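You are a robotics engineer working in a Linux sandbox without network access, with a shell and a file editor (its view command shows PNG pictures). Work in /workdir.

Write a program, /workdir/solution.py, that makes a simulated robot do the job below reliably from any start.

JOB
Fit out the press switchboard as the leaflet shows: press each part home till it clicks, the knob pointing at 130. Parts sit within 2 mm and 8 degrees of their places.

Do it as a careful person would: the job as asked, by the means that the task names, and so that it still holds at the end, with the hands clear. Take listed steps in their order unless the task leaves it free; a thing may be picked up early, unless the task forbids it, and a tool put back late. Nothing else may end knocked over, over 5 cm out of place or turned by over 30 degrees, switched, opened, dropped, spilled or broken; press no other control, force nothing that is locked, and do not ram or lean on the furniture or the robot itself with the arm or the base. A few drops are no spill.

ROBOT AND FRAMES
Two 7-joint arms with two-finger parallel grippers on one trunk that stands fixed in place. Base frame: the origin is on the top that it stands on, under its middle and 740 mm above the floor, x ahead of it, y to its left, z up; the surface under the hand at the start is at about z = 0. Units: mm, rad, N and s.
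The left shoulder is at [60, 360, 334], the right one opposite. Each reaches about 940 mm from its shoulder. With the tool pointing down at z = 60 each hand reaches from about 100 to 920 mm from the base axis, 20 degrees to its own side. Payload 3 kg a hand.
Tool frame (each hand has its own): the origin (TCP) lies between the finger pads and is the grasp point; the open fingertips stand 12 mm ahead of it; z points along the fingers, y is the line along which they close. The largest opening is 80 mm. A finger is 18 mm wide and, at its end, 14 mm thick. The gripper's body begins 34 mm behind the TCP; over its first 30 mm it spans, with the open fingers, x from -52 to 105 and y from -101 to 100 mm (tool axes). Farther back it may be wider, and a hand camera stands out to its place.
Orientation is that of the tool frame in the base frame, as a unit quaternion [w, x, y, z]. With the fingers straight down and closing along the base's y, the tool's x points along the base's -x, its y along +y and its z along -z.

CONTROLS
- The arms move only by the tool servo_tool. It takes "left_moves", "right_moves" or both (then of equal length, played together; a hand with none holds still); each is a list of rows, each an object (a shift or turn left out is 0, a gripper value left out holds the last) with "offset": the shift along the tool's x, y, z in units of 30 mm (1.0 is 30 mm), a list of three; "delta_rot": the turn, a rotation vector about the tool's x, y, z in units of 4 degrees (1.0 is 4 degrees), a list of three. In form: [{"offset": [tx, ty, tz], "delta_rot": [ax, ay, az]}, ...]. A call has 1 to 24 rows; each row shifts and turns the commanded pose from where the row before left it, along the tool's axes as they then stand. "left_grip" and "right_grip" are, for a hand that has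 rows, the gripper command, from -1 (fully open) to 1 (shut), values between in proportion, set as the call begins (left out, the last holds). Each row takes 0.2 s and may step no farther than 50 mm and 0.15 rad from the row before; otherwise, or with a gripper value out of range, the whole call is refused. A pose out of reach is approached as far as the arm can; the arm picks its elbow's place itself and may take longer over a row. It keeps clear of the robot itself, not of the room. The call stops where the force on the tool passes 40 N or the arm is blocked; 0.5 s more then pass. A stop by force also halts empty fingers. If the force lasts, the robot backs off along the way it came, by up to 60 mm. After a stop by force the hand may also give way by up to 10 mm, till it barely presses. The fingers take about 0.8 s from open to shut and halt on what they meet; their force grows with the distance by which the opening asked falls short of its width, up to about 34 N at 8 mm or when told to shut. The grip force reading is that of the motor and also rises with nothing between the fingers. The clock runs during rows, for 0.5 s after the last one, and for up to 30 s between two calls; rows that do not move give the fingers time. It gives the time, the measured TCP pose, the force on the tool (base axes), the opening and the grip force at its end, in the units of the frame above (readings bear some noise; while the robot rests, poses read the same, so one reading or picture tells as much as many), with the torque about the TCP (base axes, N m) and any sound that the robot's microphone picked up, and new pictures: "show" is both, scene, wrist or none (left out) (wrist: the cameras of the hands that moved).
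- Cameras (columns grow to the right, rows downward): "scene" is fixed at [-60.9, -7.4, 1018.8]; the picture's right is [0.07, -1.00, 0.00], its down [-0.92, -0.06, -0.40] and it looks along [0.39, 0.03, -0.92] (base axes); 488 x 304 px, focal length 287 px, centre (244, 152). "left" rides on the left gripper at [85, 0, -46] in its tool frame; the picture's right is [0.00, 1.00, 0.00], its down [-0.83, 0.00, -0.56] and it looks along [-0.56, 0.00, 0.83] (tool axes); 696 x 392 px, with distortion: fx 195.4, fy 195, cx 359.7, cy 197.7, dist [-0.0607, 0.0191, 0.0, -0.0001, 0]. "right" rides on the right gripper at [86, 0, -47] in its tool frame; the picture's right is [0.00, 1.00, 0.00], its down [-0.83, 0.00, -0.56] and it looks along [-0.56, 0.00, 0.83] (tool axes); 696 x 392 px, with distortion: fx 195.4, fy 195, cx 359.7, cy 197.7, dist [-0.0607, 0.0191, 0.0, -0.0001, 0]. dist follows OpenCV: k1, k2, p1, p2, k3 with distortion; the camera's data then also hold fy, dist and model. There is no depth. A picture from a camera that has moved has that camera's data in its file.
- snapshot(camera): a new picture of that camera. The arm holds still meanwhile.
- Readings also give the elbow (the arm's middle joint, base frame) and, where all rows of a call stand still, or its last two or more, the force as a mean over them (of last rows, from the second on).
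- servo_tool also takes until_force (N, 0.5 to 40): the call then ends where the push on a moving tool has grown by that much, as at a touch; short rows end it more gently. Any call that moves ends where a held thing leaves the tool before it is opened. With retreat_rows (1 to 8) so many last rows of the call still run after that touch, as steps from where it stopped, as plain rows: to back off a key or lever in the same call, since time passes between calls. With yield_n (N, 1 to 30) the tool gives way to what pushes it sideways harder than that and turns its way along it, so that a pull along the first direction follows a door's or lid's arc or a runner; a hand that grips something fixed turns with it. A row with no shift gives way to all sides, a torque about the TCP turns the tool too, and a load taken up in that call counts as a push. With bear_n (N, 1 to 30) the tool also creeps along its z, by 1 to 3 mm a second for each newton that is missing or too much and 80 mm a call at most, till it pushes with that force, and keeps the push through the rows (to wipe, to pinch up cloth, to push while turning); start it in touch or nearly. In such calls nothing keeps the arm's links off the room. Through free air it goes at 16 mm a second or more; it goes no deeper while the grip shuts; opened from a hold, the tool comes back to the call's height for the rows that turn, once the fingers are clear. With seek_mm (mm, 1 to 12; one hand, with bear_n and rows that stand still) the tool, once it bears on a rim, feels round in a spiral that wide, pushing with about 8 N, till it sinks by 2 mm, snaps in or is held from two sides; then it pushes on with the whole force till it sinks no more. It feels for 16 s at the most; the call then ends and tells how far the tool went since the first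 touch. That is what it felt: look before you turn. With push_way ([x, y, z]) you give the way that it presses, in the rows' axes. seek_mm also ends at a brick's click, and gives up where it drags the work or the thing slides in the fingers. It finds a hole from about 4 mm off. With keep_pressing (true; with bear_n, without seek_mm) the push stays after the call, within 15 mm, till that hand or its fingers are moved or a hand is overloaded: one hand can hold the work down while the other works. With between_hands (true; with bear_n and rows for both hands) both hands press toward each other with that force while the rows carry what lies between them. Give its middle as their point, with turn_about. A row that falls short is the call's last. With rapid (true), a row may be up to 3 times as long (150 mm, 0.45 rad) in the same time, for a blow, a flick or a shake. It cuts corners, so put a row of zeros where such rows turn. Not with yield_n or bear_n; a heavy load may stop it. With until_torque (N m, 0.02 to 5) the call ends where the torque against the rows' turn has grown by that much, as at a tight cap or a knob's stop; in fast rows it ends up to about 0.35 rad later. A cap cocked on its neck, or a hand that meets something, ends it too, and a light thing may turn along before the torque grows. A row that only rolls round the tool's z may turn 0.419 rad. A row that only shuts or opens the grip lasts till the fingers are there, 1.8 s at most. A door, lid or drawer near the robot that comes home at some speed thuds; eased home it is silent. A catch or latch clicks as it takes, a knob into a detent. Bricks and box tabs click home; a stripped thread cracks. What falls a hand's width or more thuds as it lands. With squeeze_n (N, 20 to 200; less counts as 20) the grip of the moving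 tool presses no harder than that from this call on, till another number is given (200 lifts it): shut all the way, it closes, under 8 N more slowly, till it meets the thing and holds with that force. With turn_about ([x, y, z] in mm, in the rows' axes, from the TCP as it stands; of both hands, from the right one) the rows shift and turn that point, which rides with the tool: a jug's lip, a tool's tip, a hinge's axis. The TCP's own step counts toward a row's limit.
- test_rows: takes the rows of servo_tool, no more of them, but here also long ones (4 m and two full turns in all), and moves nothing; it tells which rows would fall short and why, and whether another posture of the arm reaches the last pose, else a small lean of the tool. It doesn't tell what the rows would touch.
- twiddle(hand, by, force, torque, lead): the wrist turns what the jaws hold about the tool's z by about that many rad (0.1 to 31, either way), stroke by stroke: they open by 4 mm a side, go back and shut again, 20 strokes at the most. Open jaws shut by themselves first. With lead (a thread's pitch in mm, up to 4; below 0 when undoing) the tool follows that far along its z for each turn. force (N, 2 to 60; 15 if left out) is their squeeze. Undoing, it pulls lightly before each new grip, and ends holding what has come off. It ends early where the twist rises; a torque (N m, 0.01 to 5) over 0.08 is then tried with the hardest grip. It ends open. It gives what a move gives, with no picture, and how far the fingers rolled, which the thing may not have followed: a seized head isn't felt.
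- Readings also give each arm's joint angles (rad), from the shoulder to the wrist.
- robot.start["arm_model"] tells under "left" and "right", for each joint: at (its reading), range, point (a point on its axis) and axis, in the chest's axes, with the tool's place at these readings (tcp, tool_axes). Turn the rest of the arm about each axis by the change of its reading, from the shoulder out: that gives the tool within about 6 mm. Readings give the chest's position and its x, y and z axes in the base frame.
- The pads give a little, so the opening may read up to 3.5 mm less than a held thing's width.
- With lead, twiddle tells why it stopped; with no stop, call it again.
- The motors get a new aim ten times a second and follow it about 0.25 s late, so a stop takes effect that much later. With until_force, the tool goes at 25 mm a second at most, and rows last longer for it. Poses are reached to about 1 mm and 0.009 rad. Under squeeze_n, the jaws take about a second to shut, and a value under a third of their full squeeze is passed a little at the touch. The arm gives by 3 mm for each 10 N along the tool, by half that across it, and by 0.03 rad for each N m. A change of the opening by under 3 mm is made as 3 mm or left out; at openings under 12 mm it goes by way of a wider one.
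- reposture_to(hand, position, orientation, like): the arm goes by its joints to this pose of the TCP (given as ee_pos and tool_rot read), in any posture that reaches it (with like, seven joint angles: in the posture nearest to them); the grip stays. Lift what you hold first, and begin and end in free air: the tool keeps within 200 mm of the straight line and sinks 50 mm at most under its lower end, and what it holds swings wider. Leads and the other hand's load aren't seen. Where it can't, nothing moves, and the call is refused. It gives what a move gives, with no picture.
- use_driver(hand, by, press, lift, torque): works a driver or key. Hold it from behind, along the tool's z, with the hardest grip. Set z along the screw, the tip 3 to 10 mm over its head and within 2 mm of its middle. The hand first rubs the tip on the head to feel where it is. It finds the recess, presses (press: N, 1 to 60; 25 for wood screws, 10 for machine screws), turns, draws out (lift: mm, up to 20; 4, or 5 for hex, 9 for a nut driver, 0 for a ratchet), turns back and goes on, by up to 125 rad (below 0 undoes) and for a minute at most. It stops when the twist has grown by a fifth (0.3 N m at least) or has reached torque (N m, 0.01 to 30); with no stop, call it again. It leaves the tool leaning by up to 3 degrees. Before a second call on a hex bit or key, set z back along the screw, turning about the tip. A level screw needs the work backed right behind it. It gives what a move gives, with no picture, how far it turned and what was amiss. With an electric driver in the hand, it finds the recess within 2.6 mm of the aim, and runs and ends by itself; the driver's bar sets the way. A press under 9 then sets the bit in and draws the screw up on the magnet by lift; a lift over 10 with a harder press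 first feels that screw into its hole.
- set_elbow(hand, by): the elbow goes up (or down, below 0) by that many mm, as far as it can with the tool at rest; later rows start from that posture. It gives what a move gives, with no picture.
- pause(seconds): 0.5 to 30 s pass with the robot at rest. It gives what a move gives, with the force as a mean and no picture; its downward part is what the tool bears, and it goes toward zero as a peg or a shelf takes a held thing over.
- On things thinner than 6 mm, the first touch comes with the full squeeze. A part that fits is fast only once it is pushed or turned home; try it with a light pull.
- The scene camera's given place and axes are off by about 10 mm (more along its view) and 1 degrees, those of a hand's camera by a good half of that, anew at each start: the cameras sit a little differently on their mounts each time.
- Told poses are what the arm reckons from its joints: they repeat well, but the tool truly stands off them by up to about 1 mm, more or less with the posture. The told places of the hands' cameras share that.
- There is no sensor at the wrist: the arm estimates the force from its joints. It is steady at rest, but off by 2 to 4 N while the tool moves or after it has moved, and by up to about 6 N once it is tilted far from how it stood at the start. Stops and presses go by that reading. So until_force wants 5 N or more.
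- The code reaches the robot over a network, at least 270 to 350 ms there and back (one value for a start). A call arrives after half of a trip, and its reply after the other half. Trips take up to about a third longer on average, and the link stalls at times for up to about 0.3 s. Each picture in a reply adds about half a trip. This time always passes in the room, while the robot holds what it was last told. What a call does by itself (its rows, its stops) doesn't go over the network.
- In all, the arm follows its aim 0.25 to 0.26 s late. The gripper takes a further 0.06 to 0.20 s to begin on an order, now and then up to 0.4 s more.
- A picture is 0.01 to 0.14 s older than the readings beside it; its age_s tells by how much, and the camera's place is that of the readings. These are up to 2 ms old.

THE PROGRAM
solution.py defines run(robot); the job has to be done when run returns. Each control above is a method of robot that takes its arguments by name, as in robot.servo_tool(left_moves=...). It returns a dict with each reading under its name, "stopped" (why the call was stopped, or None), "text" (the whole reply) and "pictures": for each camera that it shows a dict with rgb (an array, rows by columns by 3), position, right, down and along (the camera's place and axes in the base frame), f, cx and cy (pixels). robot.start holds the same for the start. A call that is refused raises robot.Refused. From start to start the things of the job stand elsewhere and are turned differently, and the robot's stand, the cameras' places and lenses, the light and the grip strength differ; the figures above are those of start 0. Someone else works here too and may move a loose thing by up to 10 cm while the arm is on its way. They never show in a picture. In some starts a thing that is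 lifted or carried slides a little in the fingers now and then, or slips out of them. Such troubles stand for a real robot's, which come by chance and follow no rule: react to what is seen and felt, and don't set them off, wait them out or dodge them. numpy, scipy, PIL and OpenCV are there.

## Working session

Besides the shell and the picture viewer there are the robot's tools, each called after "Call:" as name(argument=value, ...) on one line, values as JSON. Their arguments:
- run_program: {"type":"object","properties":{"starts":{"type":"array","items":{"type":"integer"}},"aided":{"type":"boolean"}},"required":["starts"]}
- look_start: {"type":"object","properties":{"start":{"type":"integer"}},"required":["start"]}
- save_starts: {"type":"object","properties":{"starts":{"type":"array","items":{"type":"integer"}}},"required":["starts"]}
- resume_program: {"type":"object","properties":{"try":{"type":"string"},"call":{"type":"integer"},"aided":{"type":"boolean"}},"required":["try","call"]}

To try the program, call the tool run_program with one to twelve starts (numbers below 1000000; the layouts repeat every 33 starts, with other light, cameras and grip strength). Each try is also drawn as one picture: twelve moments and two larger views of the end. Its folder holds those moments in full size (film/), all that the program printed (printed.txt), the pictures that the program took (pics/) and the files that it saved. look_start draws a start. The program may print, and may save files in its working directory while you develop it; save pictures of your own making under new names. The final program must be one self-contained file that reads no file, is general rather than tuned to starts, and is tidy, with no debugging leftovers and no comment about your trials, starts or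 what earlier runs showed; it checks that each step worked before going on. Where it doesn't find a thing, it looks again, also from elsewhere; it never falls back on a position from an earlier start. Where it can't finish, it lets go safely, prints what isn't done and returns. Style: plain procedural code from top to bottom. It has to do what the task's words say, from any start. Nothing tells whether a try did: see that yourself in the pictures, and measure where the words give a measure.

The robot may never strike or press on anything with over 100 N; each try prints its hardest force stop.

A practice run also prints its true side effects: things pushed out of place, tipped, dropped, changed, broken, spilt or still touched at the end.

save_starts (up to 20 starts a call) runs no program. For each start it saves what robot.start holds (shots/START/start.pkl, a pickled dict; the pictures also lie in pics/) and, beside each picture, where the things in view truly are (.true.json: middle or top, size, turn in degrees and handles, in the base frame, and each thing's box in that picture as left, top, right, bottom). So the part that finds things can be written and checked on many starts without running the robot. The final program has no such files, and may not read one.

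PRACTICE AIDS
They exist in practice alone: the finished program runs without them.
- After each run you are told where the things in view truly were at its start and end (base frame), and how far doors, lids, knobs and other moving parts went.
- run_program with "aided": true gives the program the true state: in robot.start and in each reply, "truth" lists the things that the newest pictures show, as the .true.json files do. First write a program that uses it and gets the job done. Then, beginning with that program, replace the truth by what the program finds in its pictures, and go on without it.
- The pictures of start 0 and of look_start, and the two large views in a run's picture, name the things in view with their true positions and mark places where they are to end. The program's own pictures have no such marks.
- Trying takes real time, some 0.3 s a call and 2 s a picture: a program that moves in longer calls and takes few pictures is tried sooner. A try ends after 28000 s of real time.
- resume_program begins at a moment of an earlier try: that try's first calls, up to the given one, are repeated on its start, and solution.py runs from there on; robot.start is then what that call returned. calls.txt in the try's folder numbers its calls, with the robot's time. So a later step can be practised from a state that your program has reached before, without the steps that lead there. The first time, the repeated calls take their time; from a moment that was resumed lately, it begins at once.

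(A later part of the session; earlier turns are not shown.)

```bash
cd /workdir && ls runs/011_start2 | head -20; cut -c1-420 runs/011_start2/log.txt
```

```text
calls.txt
film
film.png
log.txt
pics
printed.txt
solution.py
views.pkl
[26|2|v6] calibrated right 6 0.54 [ 365.9 -470.2    1.2] [-4.   9.6  3.2]
[42|2|v8] refused left [0.8 0.8 0.4 1.4 0.6 0.8 1. ] [ 1.2  0.9  0.   1.1 -0.2  0.6  2. ] it found no way there; nothing moved
[48|2|v9] calibrated left 3 0.55 [ 364.1 -470.5   -0.2] [ 1.   5.4 -4.1]
[48|3|v9] sightings fuse [array([-153.7,  196.6]), array([-65.4, 338.2])]
[48|4|v9] refused left [ 1.   1.   0.2  1.  -0.   0.8 -2.7] [ 1.1  0.6  0.2  1.8  0.4  0.9 -2.3] it found no way there; nothing moved
[58|4|v10] refused left [ 1.   0.5 -0.1  1.7  0.5  1.1  0.9] [1.2 0.7 0.  1.6 0.4 1.  1.8] it found no way there; nothing moved
[69|5|v12] measured fuse left 0.60 (array([-157.9,  197.4,   13.3]), array([-0. , -0.9, -0.3]), [229])
[69|5|v12] sightings fuse [array([-65.4, 338.2]), array([ 71.8, 367.2])]
[79|6|v15] measured fuse left 0.53 (array([-61.5, 333.5,  23.5]), array([-0. , -1. ,  0.3]), [231])
[79|6|v15] sightings relay [array([ -1.5, 183. ])]
[93|7|v18] measured relay left 0.44 (array([ -3.4, 180.8,  26.8]), array([0., 1., 0.]), [148, 84, 70, 59])
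[93|7|v18] sightings timer [array([ 82.9, 359.7]), array([ 86.3, 391.8])]
[106|8|v21] measured timer left 0.41 (array([ 80.8, 361.1,  33.7]), array([0., 1., 0.]), [147, 94, 77, 64, 40, 28, -24, -27])
[106|8|v21] sightings red lamp [array([-200.2, -306.7])]
[124|9|v24] measured red lamp right 0.47 (array([-204.5, -317.2,   10.5]), array([0.9, 0.3, 0.1]), [96])
[124|9|v24] sightings green lamp [array([-109.4, -281.8])]
[136|10|v27] measured green lamp right 0.45 (array([ -92.9, -268.5,   22.8]), array([0.9, 0.3, 0.1]), [78])
[136|10|v27] sightings knob [array([ -81.9, -377.6])]
[154|11|v31] measured knob right 0.45 (array([ -81.1, -373.9,   21.9]), array([ 0., -0., -1.]), [189, 63, 55, 50, -56, -61, -71, -74])
[154|12|v31] sightings cover [array([  35.6, -278.4])]
[170|12|v34] measured cover right 0.60 (array([  33.7, -277.8,   22.9]), array([-0., -0., -1.]), [254])
[170|16|v34] plans fuse ['left w44 cost 3.6 b35>c36 az90', 'left w44 cost 4.7 b42>c64 az90']
[187|16|v35]   still fuse 0.48 52 [ 0.2 -0.1 -0.1] [-0.   0.1 -0.1]
[187|16|v35]   still fuse 0.52 28 [ 0.6 -0.5 -0. ] [-0.  0. -0.]
[187|16|v35]   still relay 0.00 -49 [ 0.  -0.1  0. ] [0. 0. 0.]
[203|17|v38] measured relay left 0.39 (array([ -3.1, 180.9,  26.9]), array([0., 1., 0.]), [89, 43, 39, 24])
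[203|18|v38] plans fuse ['left w44 cost 3.6 b35>c36 az90', 'left w44 cost 4.7 b42>c64 az90']
[206|18|v38] refused left [ 1.3  0.8 -0.2  1.5  0.1  0.9  1.9] [ 1.3  0.5 -0.1  1.5  0.1  1.1  1.8] it found no way there; nothing moved
[208|18|v38] refused left [ 1.3  0.5 -0.1  1.5  0.1  1.1  1.8] [1.1 0.8 0.1 1.5 0.5 1.2 0.8] it found no way there; nothing moved
[213|18|v39]   still fuse 0.45 43 [ 0.4  0.2 -0.1] [ 0.   0.1 -0.1]
[213|18|v39]   still fuse 0.50 25 [ 0.6 -0.2  0. ] [-0.   0.  -0.1]
[213|18|v39]   still relay 0.00 -49 [ 0. -0.  0.] [0. 0. 0.]
[218|18|v39]   at pick [ 0.1 -0.   0.4] [ 0.  -0.   0.2] None [-0.2, -0.3, 1.6]
[221|18|v39]   gripped 43.5 44.0 [0.1, -0.3, 1.6]
[223|18|v39] refused left [0.8 0.8 0.4 1.5 0.2 1.1 1. ] [0.8 0.8 0.6 1.4 0.1 0.6 0.3] it found no way there; nothing moved
[223|18|v39] refused left [0.8 0.8 0.4 1.5 0.2 1.1 1. ] [0.9 0.8 0.4 1.4 0.4 0.6 0.1] it found no way there; nothing moved
[223|18|v39] refused left [0.8 0.8 0.4 1.5 0.2 1.1 1. ] [0.8 0.8 0.5 1.4 0.2 0.6 0.2] it found no way there; nothing moved
[223|18|v40]   in hand 0.54 90 [ 0.1 -0.1  0.1] [0.  0.1 0.1]
[223|18|v40] replan left w44 cost 1.2 b35>c36 az90
[223|18|v40] refused left [0.8 0.8 0.4 1.5 0.2 1.1 1. ] [0.8 0.8 0.6 1.4 0.1 0.6 0.3] it found no way there; nothing moved
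[223|18|v40] refused left [0.8 0.8 0.4 1.5 0.2 1.1 1. ] [0.9 0.8 0.4 1.4 0.4 0.6 0.1] it found no way there; nothing moved
[223|18|v40] refused left [0.8 0.8 0.4 1.5 0.2 1.1 1. ] [0.8 0.8 0.5 1.4 0.2 0.6 0.2] it found no way there; nothing moved
[223|18|v41]   in hand 0.54 91 [ 0.1 -0.1 -0. ] [0.  0.1 0.1]
[223|18|v41] replan left w44 cost 1.2 b35>c36 az90
[223|18|v41] refused left [0.8 0.8 0.4 1.5 0.2 1.1 1. ] [0.8 0.8 0.6 1.4 0.1 0.6 0.3] it found no way there; nothing moved
[223|18|v41] refused left [0.8 0.8 0.4 1.5 0.2 1.1 1. ] [0.9 0.8 0.4 1.4 0.4 0.6 0.1] it found no way there; nothing moved
[223|18|v41] refused left [0.8 0.8 0.4 1.5 0.2 1.1 1. ] [0.8 0.8 0.5 1.4 0.2 0.6 0.2] it found no way there; nothing moved
[223|18|v42]   in hand 0.55 93 [-0.1 -0.   0. ] [ 0.  -0.2  0. ]
[223|18|v42] replan left w44 cost 1.2 b35>c36 az90
[223|18|v42] refused left [0.8 0.8 0.4 1.5 0.2 1.1 1. ] [0.8 0.8 0.6 1.4 0.1 0.6 0.3] it found no way there; nothing moved
[223|18|v42] refused left [0.8 0.8 0.4 1.5 0.2 1.1 1. ] [0.9 0.8 0.4 1.4 0.4 0.6 0.1] it found no way there; nothing moved
[223|18|v42] refused left [0.8 0.8 0.4 1.5 0.2 1.1 1. ] [0.8 0.8 0.5 1.4 0.1 0.6 0.3] it found no way there; nothing moved
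[223|18|v43]   in hand 0.55 92 [ 0. -0. -0.] [0.  0.1 0. ]
[223|18|v43] replan left w44 cost 1.2 b35>c36 az90
[223|18|v43] refused left [0.8 0.8 0.4 1.5 0.2 1.1 1. ] [0.8 0.8 0.6 1.4 0.1 0.6 0.3] it found no way there; nothing moved
[223|18|v43] refused left [0.8 0.8 0.4 1.5 0.2 1.1 1. ] [0.9 0.8 0.4 1.4 0.4 0.6 0.1] it found no way there; nothing moved
[223|19|v43] refused left [0.8 0.8 0.4 1.5 0.2 1.1 1. ] [0.8 0.8 0.5 1.4 0.2 0.6 0.2] it found no way there; nothing moved
[223|19|v44]   in hand 0.54 91 [-0. -0.  0.] [ 0. -0.  0.]
[223|19|v44] replan left w44 cost 1.2 b35>c36 az90
[223|19|v44] refused left [0.8 0.8 0.4 1.5 0.2 1.1 1. ] [0.8 0.8 0.6 1.4 0.1 0.6 0.3] it found no way there; nothing moved
[223|19|v44] refused left [0.8 0.8 0.4 1.5 0.2 1.1 1. ] [0.9 0.8 0.4 1.4 0.4 0.6 0.1] it found no way there; nothing moved
[223|19|v44] refused left [0.8 0.8 0.4 1.5 0.2 1.1 1. ] [0.8 0.8 0.5 1.4 0.2 0.6 0.2] it found no way there; nothing moved
[223|19|v45]   in hand 0.54 90 [ 0. -0.  0.] [-0.   0.1  0. ]
[223|19|v45] replan left w44 cost 1.2 b35>c36 az90
[223|19|v45] refused left [0.8 0.8 0.4 1.5 0.2 1.1 1. ] [0.8 0.8 0.6 1.4 0.1 0.6 0.3] it found no way there; nothing moved
[223|19|v45] refused left [0.8 0.8 0.4 1.5 0.2 1.1 1. ] [0.9 0.8 0.4 1.4 0.4 0.6 0.1] it found no way there; nothing moved
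[223|19|v45] refused left [0.8 0.8 0.4 1.5 0.2 1.1 1. ] [0.8 0.8 0.5 1.4 0.2 0.6 0.2] it found no way there; nothing moved
[223|19|v46]   in hand 0.54 91 [ 0.1 -0.  -0.1] [0.  0.3 0.1]
[223|19|v46] replan left w44 cost 1.2 b35>c37 az90
[223|19|v46] lost fuse 43.5 None
[244|19|v47] refused left [ 0.8  0.6  0.4  1.8  0.2  0.7 -1.6] [ 1.1  0.6  0.2  1.8  0.3  0.9 -2.3] it found no way there; nothing moved
[244|19|v47] refused left [ 0.8  0.6  0.4  1.8  0.2  0.7 -1.6] [1.2 0.7 0.  1.6 0.4 1.  1.8] it found no way there; nothing moved
[257|20|v49] measured fuse left 0.59 (array([-157.4,  195.5,   13. ]), array([-0. , -1. , -0.3]), [217])
[257|21|v49] plans fuse ['left w44 cost 3.8 b33>c40 az90', 'left w44 cost 4.7 b42>c64 az90']
[262|21|v49] refused left [ 1.   0.5  0.1  1.8  0.3  1.  -0.1] [1.1 0.7 0.1 1.6 0.5 1.1 0.9] it found no way there; nothing moved
[262|21|v49] refused left [ 1.   0.5  0.1  1.8  0.3  1.  -0.1] [1.1 0.7 0.1 1.6 0.5 1.1 0.9] it found no way there; nothing moved
[266|21|v50]   still fuse 0.54 66 [ 0.3  0.3 -0.1] [-0.   0.1 -0.1]
[266|21|v50]   still fuse 0.48 19 [ 0.5 -0.4 -0. ] [-0.  -0.  -0.1]
[266|21|v50]   still relay 0.08 -44 [ 1.  -0.1  0. ] [ 0. -0. -0.]
[272|21|v50]   at pick [0.5 0.5 0.4] [ 0. -0. -0.] None [-0.2, 0.2, 0.9]
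[275|21|v50]   gripped 43.5 44.0 [-0.1, 0.1, 0.8]
[277|21|v50] refused left [1.  0.8 0.3 1.6 0.4 1.1 1. ] [0.9 0.8 0.5 1.4 0.2 0.5 0.2] it found no way there; nothing moved
[277|21|v50] refused left [1.  0.8 0.3 1.6 0.4 1.1 1. ] [1.  0.7 0.3 1.4 0.5 0.5 0.1] it found no way there; nothing moved
[277|21|v50] refused left [1.  0.8 0.3 1.6 0.4 1.1 1. ] [0.9 0.7 0.5 1.4 0.3 0.5 0.2] it found no way there; nothing moved
[277|21|v51]   in hand 0.52 86 [-0.3 -0.2 -0.2] [ 0.1 -0.1 -0.1]
[277|21|v51] replan left w44 cost 1.3 b33>c40 az90
[277|21|v51] refused left [1.  0.8 0.3 1.6 0.4 1.1 1. ] [0.9 0.8 0.5 1.4 0.2 0.5 0.2] it found no way there; nothing moved
[277|21|v51] refused left [1.  0.8 0.3 1.6 0.4 1.1 1. ] [1.  0.7 0.3 1.4 0.5 0.5 0.1] it found no way there; nothing moved
[277|21|v51] refused left [1.  0.8 0.3 1.6 0.4 1.1 1. ] [0.9 0.7 0.5 1.4 0.3 0.5 0.2] it found no way there; nothing moved
[277|21|v52]   in hand 0.53 90 [-0.  -0.1  0. ] [-0.  -0.1 -0.1]
[277|21|v52] replan left w44 cost 1.3 b33>c40 az90
[277|21|v52] refused left [1.  0.8 0.3 1.6 0.4 1.1 1. ] [0.9 0.8 0.5 1.4 0.2 0.5 0.2] it found no way there; nothing moved
[277|21|v52] refused left [1.  0.8 0.3 1.6 0.4 1.1 1. ] [1.  0.7 0.3 1.4 0.5 0.5 0.1] it found no way there; nothing moved
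[277|21|v52] refused left [1.  0.8 0.3 1.6 0.4 1.1 1. ] [0.9 0.7 0.5 1.4 0.3 0.5 0.2] it found no way there; nothing moved
[277|21|v53]   in hand 0.52 87 [-0.  -0.1  0. ] [-0.  -0.1 -0. ]
[277|21|v53] replan left w44 cost 1.3 b33>c40 az90
[277|21|v53] refused left [1.  0.8 0.3 1.6 0.4 1.1 1. ] [0.9 0.8 0.5 1.4 0.2 0.5 0.2] it found no way there; nothing moved
[277|21|v53] refused left [1.  0.8 0.3 1.6 0.4 1.1 1. ] [1.  0.7 0.3 1.4 0.5 0.5 0.1] it found no way there; nothing moved
[277|21|v53] refused left [1.  0.8 0.3 1.6 0.4 1.1 1. ] [0.9 0.7 0.5 1.4 0.3 0.5 0.2] it found no way there; nothing moved
[277|21|v54]   in hand 0.53 89 [-0.  -0.1  0. ] [-0. -0. -0.]
[277|21|v54] replan left w44 cost 1.3 b33>c40 az90
[277|21|v54] refused left [1.  0.8 0.3 1.6 0.4 1.1 1. ] [0.9 0.8 0.5 1.4 0.2 0.5 0.2] it found no way there; nothing moved
[277|21|v54] refused left [1.  0.8 0.3 1.6 0.4 1.1 1. ] [1.  0.7 0.3 1.4 0.5 0.5 0.1] it found no way there; nothing moved
[277|21|v54] refused left [1.  0.8 0.3 1.6 0.4 1.1 1. ] [0.9 0.7 0.5 1.4 0.3 0.5 0.2] it found no way there; nothing moved
[277|21|v55]   in hand 0.53 89 [-0. -0.  0.] [-0. -0. -0.]
[277|21|v55] replan left w44 cost 1.3 b33>c40 az90
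[289|21|v56]   in hand 0.43 51 [ 0.5 -0.  -0.5] [-0.1 -1.5  0.1]
[289|21|v56]   board 0.52 [ 0.3 -0.4  0.1] [-0.  -0.  -0.1]
[292|21|v56]   at lead [-0.2  0.1  0.3] [-0.4 -0.1  0.1] None
[296|21|v56]   pushed [0.1 1.5 0.1] [-1.4 -0.3  0.5] ['snap'] stopped in row 10 (left hand): it sank and bears again, or is held from two sides; the commanded pose is now the measured one  the tool's z of: [3.491, -3.316] / the left tool went since the first touch: [-0.3, 0.9, -7.8] / chest position: [0.1, -0.1, 334.0] / chest axes: [[1.0, 0.0, 0.0], [0.0, 1.0, 0.0], [0.0, 0.0, 1.0]] / heard: snap / stopped in row 10
[299|22|v56] plans fuse ['right w44 cost 4.9 b50>c56 az90']
[316|22|v57]   still fuse 0.59 81 [-0.4  0.4  0.1] [ 0. -0. -0.]
[316|22|v57]   still relay 0.53 66 [-0.3  0.3 -0.1] [-0.  -0.   0.1]
[316|22|v57]   still timer 0.50 78 [ 0.6  0.7 -0.2] [ 0.1 -0.1 -0.2]
[322|22|v57]   at pick [-0.6  0.2  0.1] [ 0.  -0.2  0.1] None [-0.2, -0.6, 1.6]
[324|22|v57]   gripped 43.2 44.0 [-0.6, 0.2, 0.9]
[326|22|v57] refused right [ 2.2  0.1 -1.1  2.8 -1.1  0.9 -0.4] [ 2.1 -0.7 -1.7  2.6 -1.3  1.7 -3.3] it found no way there; nothing moved
[326|22|v57] swing differs right [-0.7 -0.   0.7  2.5 -0.8  1.8 -3.4] [-0.003, -0.005, -0.024, 2.505, -0.82, 1.756, -3.349] None
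[340|22|v58]   in hand 0.31 11 [-2.2 -0.  -1.2] [ 0.1 -0.  -0.2]
[340|22|v58]   in hand 0.34 23 [-2.6 -0.1 -1.1] [-0.6  0.5 -1.2]
[340|22|v58]   board 0.36 [0.2 0.5 0.2] [ 0.  -0.  -0.1]
[344|22|v58]   at lead [-0.4 -0.  -0. ] [ 0.2 -0.   0.3] None
[349|22|v58]   pushed [-0.6  1.4  0.9] [-2.3  0.5  1. ] ['snap'] stopped in row 10 (right hand): it sank and bears again, or is held from two sides; the commanded pose is now the measured one e tool's z of: [5.411, -0.349] / the right tool went since the first touch: [-1.0, 1.8, -10.9] / chest position: [0.1, -0.1, 334.0] / chest axes: [[1.0, 0.0, 0.0], [0.0, 1.0, 0.0], [0.0, 0.0, 1.0]] / heard: snap / stopped in row
[352|24|v58] plans relay ['right w36 cost 3.0 b58>c32 az-90']
[362|24|v59]   still relay 0.45 45 [-0.3  0.8 -0. ] [ 0.  -0.  -0.6]
[368|24|v59]   at pick [-0.3 -0.1 -0. ] [-0.2 -0.   0.3] None [0.3, -0.9, 0.9]
[370|25|v59]   gripped 35.7 36.0 [0.8, -0.8, -0.2]
[377|25|v60]   in hand 0.52 76 [-2.4 -0.   0.4] [0.3 1.8 0. ]
[377|25|v60]   board 0.61 [ 0.2 -0.1  0. ] [-0.1 -0.1  0. ]
[381|25|v60]   at lead [-0.2  0.1 -0.6] [ 0.1 -0.1 -0.3] None
[385|25|v60]   pushed [-0.9 -0.1  2.8] [ 2.6 -0.2 -0.3] [] stopped in row 10 (right hand): it sank and bears again, or is held from two sides; the commanded pose is now the measured one urn about the tool's z of: [4.712, -2.094] / the right tool went since the first touch: [-0.7, -0.6, -7.5] / chest position: [0.1, -0.1, 334.0] / chest axes: [[1.0, 0.0, 0.0], [0.0, 1.0, 0.0], [0.0, 0.0, 1.0]] / stopped in row 10 (rig
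[401|25|v60]   pressed [ 0.1  1.9 -1. ] [0.5 0.2 0.1] ['snap'] None
[403|31|v60] plans timer ['right w44 cost 6.3 b62>c28 az-90']
[413|31|v61]   still timer 0.40 32 [-0.2  0.1 -0. ] [-0.  -0.  -0.6]
[419|31|v61]   at pick [-0.3 -0.3 -0.8] [-0.   0.2 -0.2] None [2.4, -2.3, 2.1]
[422|31|v61]   gripped 43.5 44.0 [2.1, -2.5, 1.3]
[431|31|v62]   in hand 0.43 61 [-2.8 -0.2  0.3] [ 0.3 -1.  -0.3]
[431|31|v62]   board 0.48 [ 0.2  0.7 -0.1] [-0. -0.  0.]
[434|31|v62]   at lead [ 0.  -0.2 -0.3] [ 0.3 -0.1  0. ] None
[439|31|v62]   pushed [ 0.2 -0.9  0.1] [1.8 0.9 0.1] ['snap'] stopped in row 10 (right hand): it sank and bears again, or is held from two sides; the commanded pose is now the measured one e tool's z of: [4.712, -1.047] / the right tool went since the first touch: [0.3, -0.3, -10.7] / chest position: [0.1, -0.1, 334.0] / chest axes: [[1.0, 0.0, 0.0], [0.0, 1.0, 0.0], [0.0, 0.0, 1.0]] / heard: snap / stopped in row 10
[442|32|v62] plans red lamp ['right w21 cost 3.7 c26>b68 az91']
[448|32|v63]   still red lamp 0.54 43 [ 0.1  0.4 -0.1] [ 0.   0.  -0.1]
[448|32|v63]   still green lamp 0.50 45 [-0.6  0.3 -0.1] [ 0.  -0.  -0.4]
[448|32|v63]   still knob 0.45 28 [ 0.3 -0.2 -0. ] [0. 0. 0.]
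[454|32|v63]   at pick [-0.3 -0.4 -0.9] [-0.1  0.   0.3] None [0.1, -0.9, 1.2]
[456|32|v63]   gripped 20.1 21.4 [-0.1, -1.1, 0.2]
[466|32|v64]   in hand 0.36 12 [-0.4  0.1  0.6] [0.  1.4 0.1]
[466|32|v64]   board 0.57 [0.1 0.3 0.1] [-0. -0.  0.]
[469|32|v64]   at lead [-0.2 -0.3 -0.4] [ 0.   0.1 -0.1] None
[474|32|v64]   pushed [-0.6  0.8 -1.1] [-1.3  0.1 -0.2] ['snap'] stopped in row 10 (right hand): it sank and bears again, or is held from two sides; the commanded pose is now the measured one he tool's z of: [2.094, -3.491] / the right tool went since the first touch: [-0.4, 0.8, -9.2] / chest position: [0.1, -0.1, 334.0] / chest axes: [[1.0, 0.0, 0.0], [0.0, 1.0, 0.0], [0.0, 0.0, 1.0]] / heard: snap / stopped in row
[477|34|v64] plans green lamp ['right w21 cost 3.9 b38>c56 az-142']
[485|34|v65]   still green lamp 0.41 20 [-0.2 -0.2  0. ] [ 0.   0.  -0.4]
[485|34|v65]   still knob 0.35 18 [-0.2 -0.3 -0. ] [ 0.  -0.  -0.1]
[485|34|v65]   still cover 0.65 89 [-0.2  0.   0.1] [-0. -0. -0.]
[491|34|v65]   at pick [ 0.4 -0.1 -0.6] [ 0.   0.1 -0.2] None [-0.3, 0.3, 0.0]
[493|34|v65]   gripped 19.7 21.4 [0.1, 0.4, -0.3]
[495|34|v65] no path right [-0.9  0.2 -0.4  2.5  1.   0.9  0.6] [-2.2  0.9  0.8  2.8 -2.4 -0.3  0.3]
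[495|34|v65] no path right [-0.9  0.2 -0.4  2.5  1.   0.9  0.6] [-2.2  0.9  0.8  2.8 -2.4 -0.3  0.3]
[495|34|v65] no path right [-0.9  0.2 -0.4  2.5  1.   0.9  0.6] [-2.2  0.9  0.8  2.8 -2.4 -0.3  0.3]
[495|34|v66]   in hand 0.38 21 [-2.1 -0.1 -0.3] [ 0.1  0.7 -0.1]
[495|37|v66] replan right w21 cost 3.8 b38>b37 az50 lay [-102.  337.   23.] [0.9 0.3 0.1] THEN left w21 cost 3.6 b50>c44 az110
[504|37|v67]   in hand 0.40 25 [-0.5  0.   0.4] [-0.   0.7  0. ]
[507|37|v67]   laid [-0.4 -0.2 -0.3] [ 0.   0.1 -0.2] None
[525|38|v70] measured green lamp right 0.53 (array([-95.9, 337. ,  22.8]), array([1. , 0.2, 0.1]), [118])
[525|38|v70] plans green lamp ['right w21 cost 3.5 b54>c40 az-132']
[532|38|v71]   still green lamp 0.54 37 [ 0.  -0.4 -0. ] [ 0.  -0.  -0.1]
[537|38|v71]   at pick [ 0.3  0.2 -0.2] [-0.   0.2 -0.1] None [0.0, -1.6, 0.6]
[539|38|v71]   gripped 19.7 21.4 [0.0, -1.1, 0.8]
[541|38|v71] no path right [ 0.3  0.4  0.5  2.3 -0.2  1.5  0.1] [-2.   0.6  1.   2.8 -2.5 -0.3  0.7]
[541|39|v71] no path right [ 0.3  0.4  0.5  2.3 -0.2  1.5  0.1] [-2.   0.6  1.   2.8 -2.5 -0.3  0.7]
[541|39|v71] no path right [ 0.3  0.4  0.5  2.3 -0.2  1.5  0.1] [-2.   0.6  1.   2.8 -2.5 -0.3  0.7]
[541|39|v72]   in hand 0.57 52 [-2.1 -0.  -0.9] [ 0.1  0.3 -0.1]
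[541|39|v72] replan none
[541|39|v72] lost green lamp 19.7 None
[564|39|v74] refused right [-1.7  0.7  2.   2.5 -1.2  1.3  1.4] [-1.1  0.8  1.6  2.9 -1.3  0.8  0.9] it found no way there; nothing moved
[571|40|v75] measured green lamp right 0.49 (array([-95.5, 336.6,  22.8]), array([1. , 0.1, 0.1]), [107])
[571|40|v75] plans green lamp ['right w21 cost 3.4 b50>c44 az-136']
[578|40|v76]   still green lamp 0.50 31 [ 0.1 -0.2 -0. ] [ 0.  -0.   0.1]
[583|40|v76]   at pick [ 0.1 -0.6 -0.3] [-0.  -0.  -0.2] None [0.4, -2.0, 1.5]
[586|40|v76]   gripped 19.4 21.4 [0.2, -1.5, 2.6]
[588|41|v76] no path right [ 0.5  0.3  0.3  2.4 -0.1  1.4  0. ] [-2.1  0.7  1.   2.8 -2.5 -0.3  0.6]
[588|41|v76] no path right [ 0.5  0.3  0.3  2.4 -0.1  1.4  0. ] [-2.1  0.7  1.   2.8 -2.5 -0.3  0.6]
[588|41|v76] no path right [ 0.5  0.3  0.3  2.4 -0.1  1.4  0. ] [-2.1  0.7  1.   2.8 -2.5 -0.3  0.6]
[588|41|v77]   in hand 0.53 39 [-2.5  0.1  0.4] [-0.  -1.7  0. ]
[588|43|v77] replan right w21 cost 4.0 b50>b52 az68 lay [-101.  337.   23.] [1.  0.1 0.1] THEN right w21 cost 3.5 b46>c48 az-136
[593|43|v78]   in hand 0.52 42 [-0.5  0.1  0.5] [-0.1  1.2  0.1]
[596|43|v78]   laid [-0.2 -0.3  0.4] [-0.   0.1 -0.1] None
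[614|43|v81] measured green lamp right 0.48 (array([-100. ,  339.4,   22.9]), array([ 1. , -0. ,  0.1]), [100])
[614|44|v81] plans green lamp ['left w21 cost 3.9 b46>c48 az107']
[629|44|v82]   still green lamp 0.48 28 [ 0.7 -0.2 -0. ] [ 0. -0. -0.]
[634|44|v82]   at pick [-0.1  0.  -0.2] [-0.1 -0.2  0.1] None [0.0, 1.5, 1.8]
[636|44|v82]   gripped 20.1 21.4 [-0.2, 1.5, 1.7]
[640|44|v82] refused left [1.  0.5 0.3 1.9 1.  0.  0.2] [ 1.2  0.9  0.1  1.6  0.3 -0.2 -0.4] it found no way there; nothing moved
[640|44|v82] refused left [1.  0.5 0.3 1.9 1.  0.  0.2] [ 1.2  0.9  0.1  1.6  0.2 -0.2 -0.3] it found no way there; nothing moved
[640|44|v82] refused left [1.  0.5 0.3 1.9 1.  0.  0.2] [ 1.2  0.9  0.1  1.6  0.3 -0.2 -0.3] it found no way there; nothing moved
[640|44|v83]   in hand 0.42 24 [-0.  -0.1 -0.2] [-0.  -0.3  0. ]
[640|44|v83] replan left w21 cost 2.2 b46>c48 az107
[640|44|v83] refused left [1.  0.5 0.3 1.9 1.  0.  0.2] [ 1.2  0.9  0.1  1.6  0.4 -0.2 -0.4] it found no way there; nothing moved
[640|44|v83] refused left [1.  0.5 0.3 1.9 1.  0.  0.2] [ 1.2  0.9  0.1  1.6  0.2 -0.2 -0.3] it found no way there; nothing moved
[645|44|v84]   in hand 0.38 18 [-0.  -0.  -0.1] [-0.  -0.6  0. ]
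[645|44|v84]   board 0.47 [ 0.  -0.1  0.3] [ 0.  -0.  -0.2]
[648|44|v84]   at lead [0.1 0.2 0.2] [-0.2 -0.3  0.2] None
[656|44|v84]   pushed [0.7 0.4 0.5] [-0.8  0.2  0.2] ['snap'] stopped in row 10 (left hand): it sank and bears again, or is held from two sides; the commanded pose is now the measured one t the tool's z of: [6.283, -0.175] / the left tool went since the first touch: [0.4, 0.2, -1.2] / chest position: [0.1, -0.1, 334.0] / chest axes: [[1.0, 0.0, 0.0], [0.0, 1.0, 0.0], [0.0, 0.0, 1.0]] / heard: snap / stopped in row 10
[659|47|v84] plans knob ['right w32 cost 1.6 b12>b12 az-171']
[673|47|v85]   still knob 0.40 32 [ 0.3  0.  -0. ] [0.  0.  0.1]
[673|47|v85]   still cover 0.62 60 [ 0.1 -0.  -0. ] [-0.  -0.   0.1]
[678|47|v85]   at pick [-0.5 -0.4 -0.6] [-0.1  0.1 -0.2] None [0.5, 0.4, 2.1]
[681|47|v85]   gripped 30.6 32.0 [0.0, 0.0, 0.6]
[689|48|v85] refused right [-1.4 -0.8 -0.3  1.9 -1.   0.3 -0.9] [-1.1 -0.4 -0.1  2.3 -1.8  0.  -1.1] it found no way there; nothing moved
[689|48|v85] refused right [-1.4 -0.8 -0.3  1.9 -1.   0.3 -0.9] [-1.1 -0.4 -0.1  2.3 -1.8  0.  -1.1] it found no way there; nothing moved
[689|48|v85] refused right [-1.4 -0.8 -0.3  1.9 -1.   0.3 -0.9] [-1.1 -0.4 -0.1  2.3 -1.8  0.  -1.1] it found no way there; nothing moved
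[689|48|v86]   in hand 0.54 67 [-0.8 -0.   1.3] [-0.2  0.4 -0.2]
[689|48|v86] replan right w32 cost 0.5 b12>b11 az-170
[693|48|v86] refused right [-1.4 -0.6 -0.5  1.9 -1.   0.3 -0.9] [-1.1 -0.2 -0.2  2.3 -1.8 -0.  -1.1] it found no way there; nothing moved
[693|48|v86] refused right [-1.4 -0.6 -0.5  1.9 -1.   0.3 -0.9] [-1.1 -0.2 -0.2  2.3 -1.8 -0.  -1.1] it found no way there; nothing moved
[693|48|v86] refused right [-1.4 -0.6 -0.5  1.9 -1.   0.3 -0.9] [-1.1 -0.2 -0.2  2.3 -1.8 -0.  -1.1] it found no way there; nothing moved
[693|48|v87]   in hand 0.56 70 [-0.2 -0.   0.1] [-0.  0.  0.]
[693|48|v87] replan right w32 cost 0.5 b12>b11 az-170
[693|48|v87] refused right [-1.4 -0.6 -0.5  1.9 -1.   0.3 -0.9] [-1.1 -0.2 -0.2  2.3 -1.8 -0.  -1.1] it found no way there; nothing moved
[693|48|v87] refused right [-1.4 -0.6 -0.5  1.9 -1.   0.3 -0.9] [-1.1 -0.2 -0.2  2.3 -1.8 -0.  -1.1] it found no way there; nothing moved
[693|48|v87] refused right [-1.4 -0.6 -0.5  1.9 -1.   0.3 -0.9] [-1.1 -0.2 -0.2  2.3 -1.8 -0.  -1.1] it found no way there; nothing moved
[693|48|v88]   in hand 0.56 72 [ 0. -0. -0.] [ 0.  -0.1  0. ]
[693|48|v88] replan right w32 cost 0.5 b12>b12 az-170
[693|48|v88] refused right [-1.4 -0.6 -0.5  1.9 -1.   0.3 -0.9] [-1.1 -0.2 -0.2  2.3 -1.8 -0.  -1.1] it found no way there; nothing moved
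[693|48|v88] refused right [-1.4 -0.6 -0.5  1.9 -1.   0.3 -0.9] [-1.1 -0.2 -0.2  2.3 -1.8 -0.  -1.1] it found no way there; nothing moved
[693|48|v88] refused right [-1.4 -0.6 -0.5  1.9 -1.   0.3 -0.9] [-1.1 -0.2 -0.2  2.3 -1.8 -0.  -1.1] it found no way there; nothing moved
[693|48|v89]   in hand 0.55 69 [-0.1  0.   0. ] [-0.  -0.1 -0. ]
[693|48|v89] replan right w32 cost 0.5 b12>b12 az-170
[693|48|v89] refused right [-1.4 -0.6 -0.5  1.9 -1.   0.3 -0.9] [-1.1 -0.2 -0.2  2.3 -1.8 -0.  -1.1] it found no way there; nothing moved
[693|48|v89] refused right [-1.4 -0.6 -0.5  1.9 -1.   0.3 -0.9] [-1.1 -0.2 -0.2  2.3 -1.8 -0.  -1.1] it found no way there; nothing moved
[693|48|v89] refused right [-1.4 -0.6 -0.5  1.9 -1.   0.3 -0.9] [-1.1 -0.2 -0.2  2.3 -1.8 -0.  -1.1] it found no way there; nothing moved
[693|48|v90]   in hand 0.56 72 [0. 0. 0.] [-0.   0.1 -0. ]
[693|48|v90] replan right w32 cost 0.5 b12>b12 az-170
[693|48|v90] refused right [-1.4 -0.6 -0.5  1.9 -1.   0.3 -0.9] [-1.1 -0.2 -0.2  2.3 -1.8 -0.  -1.1] it found no way there; nothing moved
[693|48|v90] refused right [-1.4 -0.6 -0.5  1.9 -1.   0.3 -0.9] [-1.1 -0.2 -0.2  2.3 -1.8 -0.  -1.1] it found no way there; nothing moved
[693|48|v90] refused right [-1.4 -0.6 -0.5  1.9 -1.   0.3 -0.9] [-1.1 -0.2 -0.2  2.3 -1.8 -0.  -1.1] it found no way there; nothing moved
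[693|48|v91]   in hand 0.56 71 [ 0. -0.  0.] [0. 0. 0.]
[693|48|v91] replan right w32 cost 0.5 b12>b12 az-170
[693|48|v91] refused right [-1.4 -0.6 -0.5  1.9 -1.   0.3 -0.9] [-1.1 -0.2 -0.2  2.3 -1.8 -0.  -1.1] it found no way there; nothing moved
[693|48|v91] refused right [-1.4 -0.6 -0.5  1.9 -1.   0.3 -0.9] [-1.1 -0.2 -0.2  2.3 -1.8 -0.  -1.1] it found no way there; nothing moved
[693|48|v91] refused right [-1.4 -0.6 -0.5  1.9 -1.   0.3 -0.9] [-1.1 -0.2 -0.2  2.3 -1.8 -0.  -1.1] it found no way there; nothing moved
[693|48|v92]   in hand 0.54 67 [-0.  0.  0.] [ 0. -0. -0.]
[693|48|v92] replan right w32 cost 0.5 b12>b12 az-170
[693|48|v92] lost knob 30.6 None
[729|49|v97] sightings knob []
[750|50|v103] sightings knob [array([200.3,  42.7])]
[800|52|v110] sightings knob []
[846|54|v120] sightings knob [array([-329.5,  481.6]), array([197.3,  33.1]), array([-318.6, -538.9])]
[863|55|v124] measured knob left 0.00 (array([-341.5,  472.8,  -12. ]), array([-0. ,  0.3, -0.9]), [0, -8, -15, -40, -50, -72, -92, -102, -104, -110])
```

```bash
cd /workdir && cut -c1-330 runs/011_start17/log.txt | grep -v sightings
```

```text
[27|2|v6] calibrated right 6 0.51 [365.  -21.1   0.2] [ 0.3  7.3 -4. ]
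[50|3|v11] calibrated left 5 0.52 [364.3 -19.5   0.4] [ 0.1 -1.3 -0.8]
[68|5|v14] measured fuse left 0.55 (array([-12. , 245.8,  23.4]), array([ 0. , -1. ,  0.3]), [247])
[96|7|v17] measured fuse right 0.52 (array([-112.8,  304.9,   23.3]), array([-0. , -1. ,  0.3]), [223])
[114|8|v20] measured relay right 0.43 (array([162.5, 164.8,  20.3]), array([ 0.2,  1. , -0.2]), [125, 24, 10, -36])
[134|9|v23] measured timer right 0.42 (array([-16.6, 368.6,  33.2]), array([-0.,  1.,  0.]), [174, 135, 123, 115, 113, 108, 4, 3])
[166|10|v26] measured red lamp left 0.49 (array([-168.4, -227.6,    8.9]), array([1. , 0.3, 0.1]), [77])
[179|11|v28] refused left [0.9 0.7 0.3 1.5 0.2 0.9 0.5] [ 1.2  0.8 -0.1  1.4  0.3  0.9  1.8] it found no way there; nothing moved
[186|11|v29] measured green lamp left 0.47 (array([ -54.4, -304.5,   22. ]), array([1. , 0.2, 0.1]), [92])
[190|12|v29] refused left [ 0.9  0.9  0.6  1.  -0.2  0.9 -2.4] [ 0.8  0.9  0.6  1.4 -0.2  0.6 -1.4] it found no way there; nothing moved
[190|12|v29] refused left [ 0.9  0.9  0.6  1.  -0.2  0.9 -2.4] [ 1.1  0.9  0.2  1.3  0.1  0.7 -3.2] it found no way there; nothing moved
[190|12|v29] refused left [ 0.9  0.9  0.6  1.  -0.2  0.9 -2.4] [1.2 0.8 0.1 1.4 0.5 0.8 1. ] it found no way there; nothing moved
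[190|12|v29] refused left [ 0.9  0.9  0.6  1.  -0.2  0.9 -2.4] [1.2 1.  0.1 1.  0.1 1.1 2. ] it found no way there; nothing moved
[190|12|v29] refused left [ 0.9  0.9  0.6  1.  -0.2  0.9 -2.4] [ 1.2  0.9  0.   1.3  0.5  0.6 -0. ] it found no way there; nothing moved
[190|12|v29] refused left [ 0.9  0.9  0.6  1.  -0.2  0.9 -2.4] [ 1.1  1.3  0.4  0.6 -0.   1.4 -2.1] it found no way there; nothing moved
[190|12|v29] refused left [ 0.9  0.9  0.6  1.  -0.2  0.9 -2.4] [1.  0.8 0.4 1.3 0.  0.6 0.7] it found no way there; nothing moved
[190|12|v29] refused left [ 0.9  0.9  0.6  1.  -0.2  0.9 -2.4] [ 0.7  1.4  1.2  1.  -1.   1.2 -3.4] it found no way there; nothing moved
[209|14|v33] measured knob left 0.06 (array([-327.3,    2.6,   16. ]), array([ 0.9,  0.3, -0. ]), [-97, -103, -124, -125, -125, -129, -135, -136, -140, -149])
[228|14|v36] measured cover left 0.52 (array([  74.6, -226.7,   22.7]), array([ 0., -0., -1.]), [183])
[283|17|v46] measured knob right 0.41 (array([-102.4, -399.4,   10.1]), array([ 0.,  0., -1.]), [120, 16, 14, -28, -51, -53, -53, -55])
[283|23|v46] plans fuse ['right w60 cost 5.9 c2>c2 az90 lay [  40. -333.   25.] [-0.  -1.   0.3] THEN right w44 cost 3.8 b50>c56 az90', 'right w60 cost 5.5 b30>b30 az-90 lay [  40. -333.   25.] [-0.  -1.   0.3] THEN right w44 cost 3.8 b50>c56 az90']
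[297|23|v47]   still fuse 0.54 28 [ 0.4 -0.4  0. ] [ 0.  -0.  -0.2]
[297|23|v47]   still fuse 0.61 90 [ 0.  -0.4 -0. ] [0.  0.  0.1]
[297|23|v47]   still timer 0.55 114 [ 1.1 -0.3 -0.3] [-0.1 -0.1 -0.1]
[303|23|v47]   at pick [ 0.7 -0.3  1. ] [-0.  -0.1 -0. ] None [-0.3, -1.1, 0.7]
[306|23|v47]   gripped 59.5 60.0 [0.3, -3.0, -0.1]
[311|23|v47] refused right [ 0.7  0.1  0.1  2.2  0.3  0.2 -1.9] [-0.2  0.1  0.1  2.8  1.   0.6  0.5] it found no way there; nothing moved
[311|23|v47] refused right [ 0.7  0.1  0.1  2.2  0.3  0.2 -1.9] [-0.2  0.1  0.1  2.8  1.   0.6  0.5] it found no way there; nothing moved
[311|23|v47] refused right [ 0.7  0.1  0.1  2.2  0.3  0.2 -1.9] [-0.2  0.1  0.1  2.8  1.   0.6  0.5] it found no way there; nothing moved
[311|23|v48]   in hand 0.34 21 [ 0.3 -0.1 -0.9] [ 0.4  2.5 -0.6]
[311|24|v48]   in hand 0.36 29 [ 0.6 -0.1 -1.1] [ 0.1  2.2 -1.5]
[311|25|v48] replan right w60 cost 4.8 b30>b28 az-90 lay [  40. -333.   25.] [-0.  -1.   0.3] THEN right w44 cost 3.8 b50>c56 az90
[320|25|v49]   in hand 0.58 122 [-1.1 -0.2  1.2] [-0.4 -2.6  0.7]
[323|25|v49]   laid [ 0.5 -0.3  0.9] [0.2 0.1 0.2] None
[341|26|v52] measured fuse right 0.59 (array([  40.3, -339.4,   22.8]), array([-0. , -1. ,  0.3]), [278])
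[341|29|v52] plans fuse ['right w60 cost 6.2 b2>b2 az90 lay [  20. -493.   13.] [-0.  -1.   0.3] THEN right w44 cost 4.2 b50>c56 az90', 'right w44 cost 3.6 b54>c52 az90']
[352|29|v53]   still fuse 0.55 68 [ 0.2  0.2 -0.1] [-0.   0.  -0.7]
[352|29|v53]   still green lamp 0.39 17 [ 3.8  1.7 -0.1] [0.  0.  0.3]
[352|29|v53]   still knob 0.35 9 [-0.7  0.   0. ] [-0.  -0.  -0.1]
[352|29|v53]   still cover 0.56 54 [-0.2  0.5  0. ] [ 0.  -0.  -0.1]
[358|29|v53]   at pick [ 0.5 -0.   0. ] [0.2 0.  0.3] None [-1.0, -1.5, 1.0]
[361|29|v53]   gripped 43.0 44.0 [-1.2, -1.7, 0.6]
[370|29|v54]   in hand 0.31 10 [ 0.3 -0.3 -0.4] [ 0.1 -0.5  0.1]
[370|29|v54]   in hand 0.37 33 [ 0.4 -0.3 -0.3] [1.  8.8 0.7]
[370|29|v54]   board 0.49 [-0.2  0.9  0. ] [ 0. -0. -0.]
[374|29|v54]   at lead [-0.1  0.3  1. ] [ 0.1 -0.   0.1] None
[384|29|v54]   pushed [0.2 3.7 5.5] [-3.2  0.3 -0.9] [] stopped in row 10 (right hand): it sank and bears again, or is held from two sides; the commanded pose is now the measured one  turn about the tool's z of: [6.109, -0.349] / the right tool went since the first touch: [0.4, 3.3, -5.1] / chest position: [-0.1, 0.0, 334.0] / c
[409|29|v54]   pressed [-0.2  0.  -0.5] [0.5 0.  0.3] ['snap'] None
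[411|31|v54] plans fuse ['right w60 cost 6.1 c2>c2 az90 lay [  40. -333.   25.] [-0.  -1.   0.3] THEN right w44 cost 3.9 b50>c56 az90']
[426|31|v55]   still fuse 0.60 88 [ 0.5  0.4 -0. ] [-0.   0.   0.2]
[426|31|v55]   still timer 0.48 111 [ 0.7  1.2 -0.2] [-0.2 -0.2 -0.7]
[432|31|v55]   at pick [ 0.2 -0.   0.1] [-0.1 -0.  -0.3] None [0.8, -2.1, 1.0]
[434|31|v55]   gripped 59.5 60.0 [2.1, -1.5, 0.8]
[442|31|v56]   in hand 0.62 144 [-0.2 -0.2 -0.2] [-0.2 -0.9  0. ]
[445|31|v56]   laid [0.  0.1 0.6] [-0.3 -0.1 -0. ] None
[466|32|v59] measured fuse right 0.60 (array([  40.3, -339.5,   22.9]), array([-0. , -1. ,  0.3]), [282])
[466|33|v59] plans fuse ['right w44 cost 3.7 b54>c52 az90']
[473|33|v60]   still fuse 0.55 68 [ 0.2  0.5 -0.1] [-0.   0.  -0.6]
[473|33|v60]   still green lamp 0.16 -12 [ 1.5  1.1 -0. ] [-0.  -0.   0.2]
[473|33|v60]   still knob 0.34 9 [-0.3  0.3  0. ] [-0.   0.  -0.1]
[473|33|v60]   still cover 0.55 52 [-0.1  0.4 -0. ] [ 0. -0.  0.]
[488|33|v62] swing differs right [-0.9  0.   0.8  2.5  2.3 -0.2 -2.6] [-0.494, 0.012, 0.37, 2.522, 2.402, -0.202, -2.69] None
[499|34|v63] measured green lamp right 0.54 (array([ -49.2, -303.3,   22.3]), array([1. , 0.3, 0.1]), [121])
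[499|34|v63] plans fuse ['right w44 cost 3.7 b54>c52 az90']
[511|34|v64]   still fuse 0.51 59 [-0.1  0.6 -0.1] [-0.  -0.  -0.3]
[511|34|v64]   still green lamp 0.40 18 [-0.3  0.6 -0. ] [ 0.  -0.  -0.2]
[511|34|v64]   still knob 0.28 5 [-0.7  0.2  0. ] [-0.  -0.  -0.1]
[511|34|v64]   still cover 0.57 56 [-0.2  0.6 -0. ] [ 0. -0. -0.]
[517|34|v64]   at pick [-0.3 -0.7 -0.2] [-0.   0.1 -0. ] None [-1.5, -1.9, 0.0]
[520|34|v64]   gripped 43.0 44.0 [0.0, -2.3, -0.6]
[531|34|v65]   in hand 0.29 4 [-0.5 -0.3 -0. ] [-0.   0.3  0.1]
[531|34|v65]   in hand 0.37 33 [-0.4 -0.3  0.1] [ 0.5 10.7  0.2]
[531|36|v65] replan right w44 cost 4.6 b54>b43 az-91 lay [  20. -493.   13.] [-0.  -1.   0.3] THEN right w44 cost 4.3 b50>c56 az90
[541|36|v66]   in hand 0.39 38 [-0.5 -0.1 -0.4] [ 0.1 -0.8 -0.2]
[544|36|v66]   laid [ 0.1 -0.4  0.6] [-0.3 -0.2 -0.2] None
[567|37|v69] measured fuse right 0.23 (array([  21.7, -505. ,   20.6]), array([-0.4, -0.8,  0.4]), [-58])
[580|37|v70] measured fuse right 0.17 (array([  22.6, -506.1,   22.8]), array([-0.4, -0.8,  0.4]), [-157])
[584|38|v71] measured fuse right 0.21 (array([  19. , -507. ,   16.4]), array([-0.4, -0.2, -0.9]), [-101])
```

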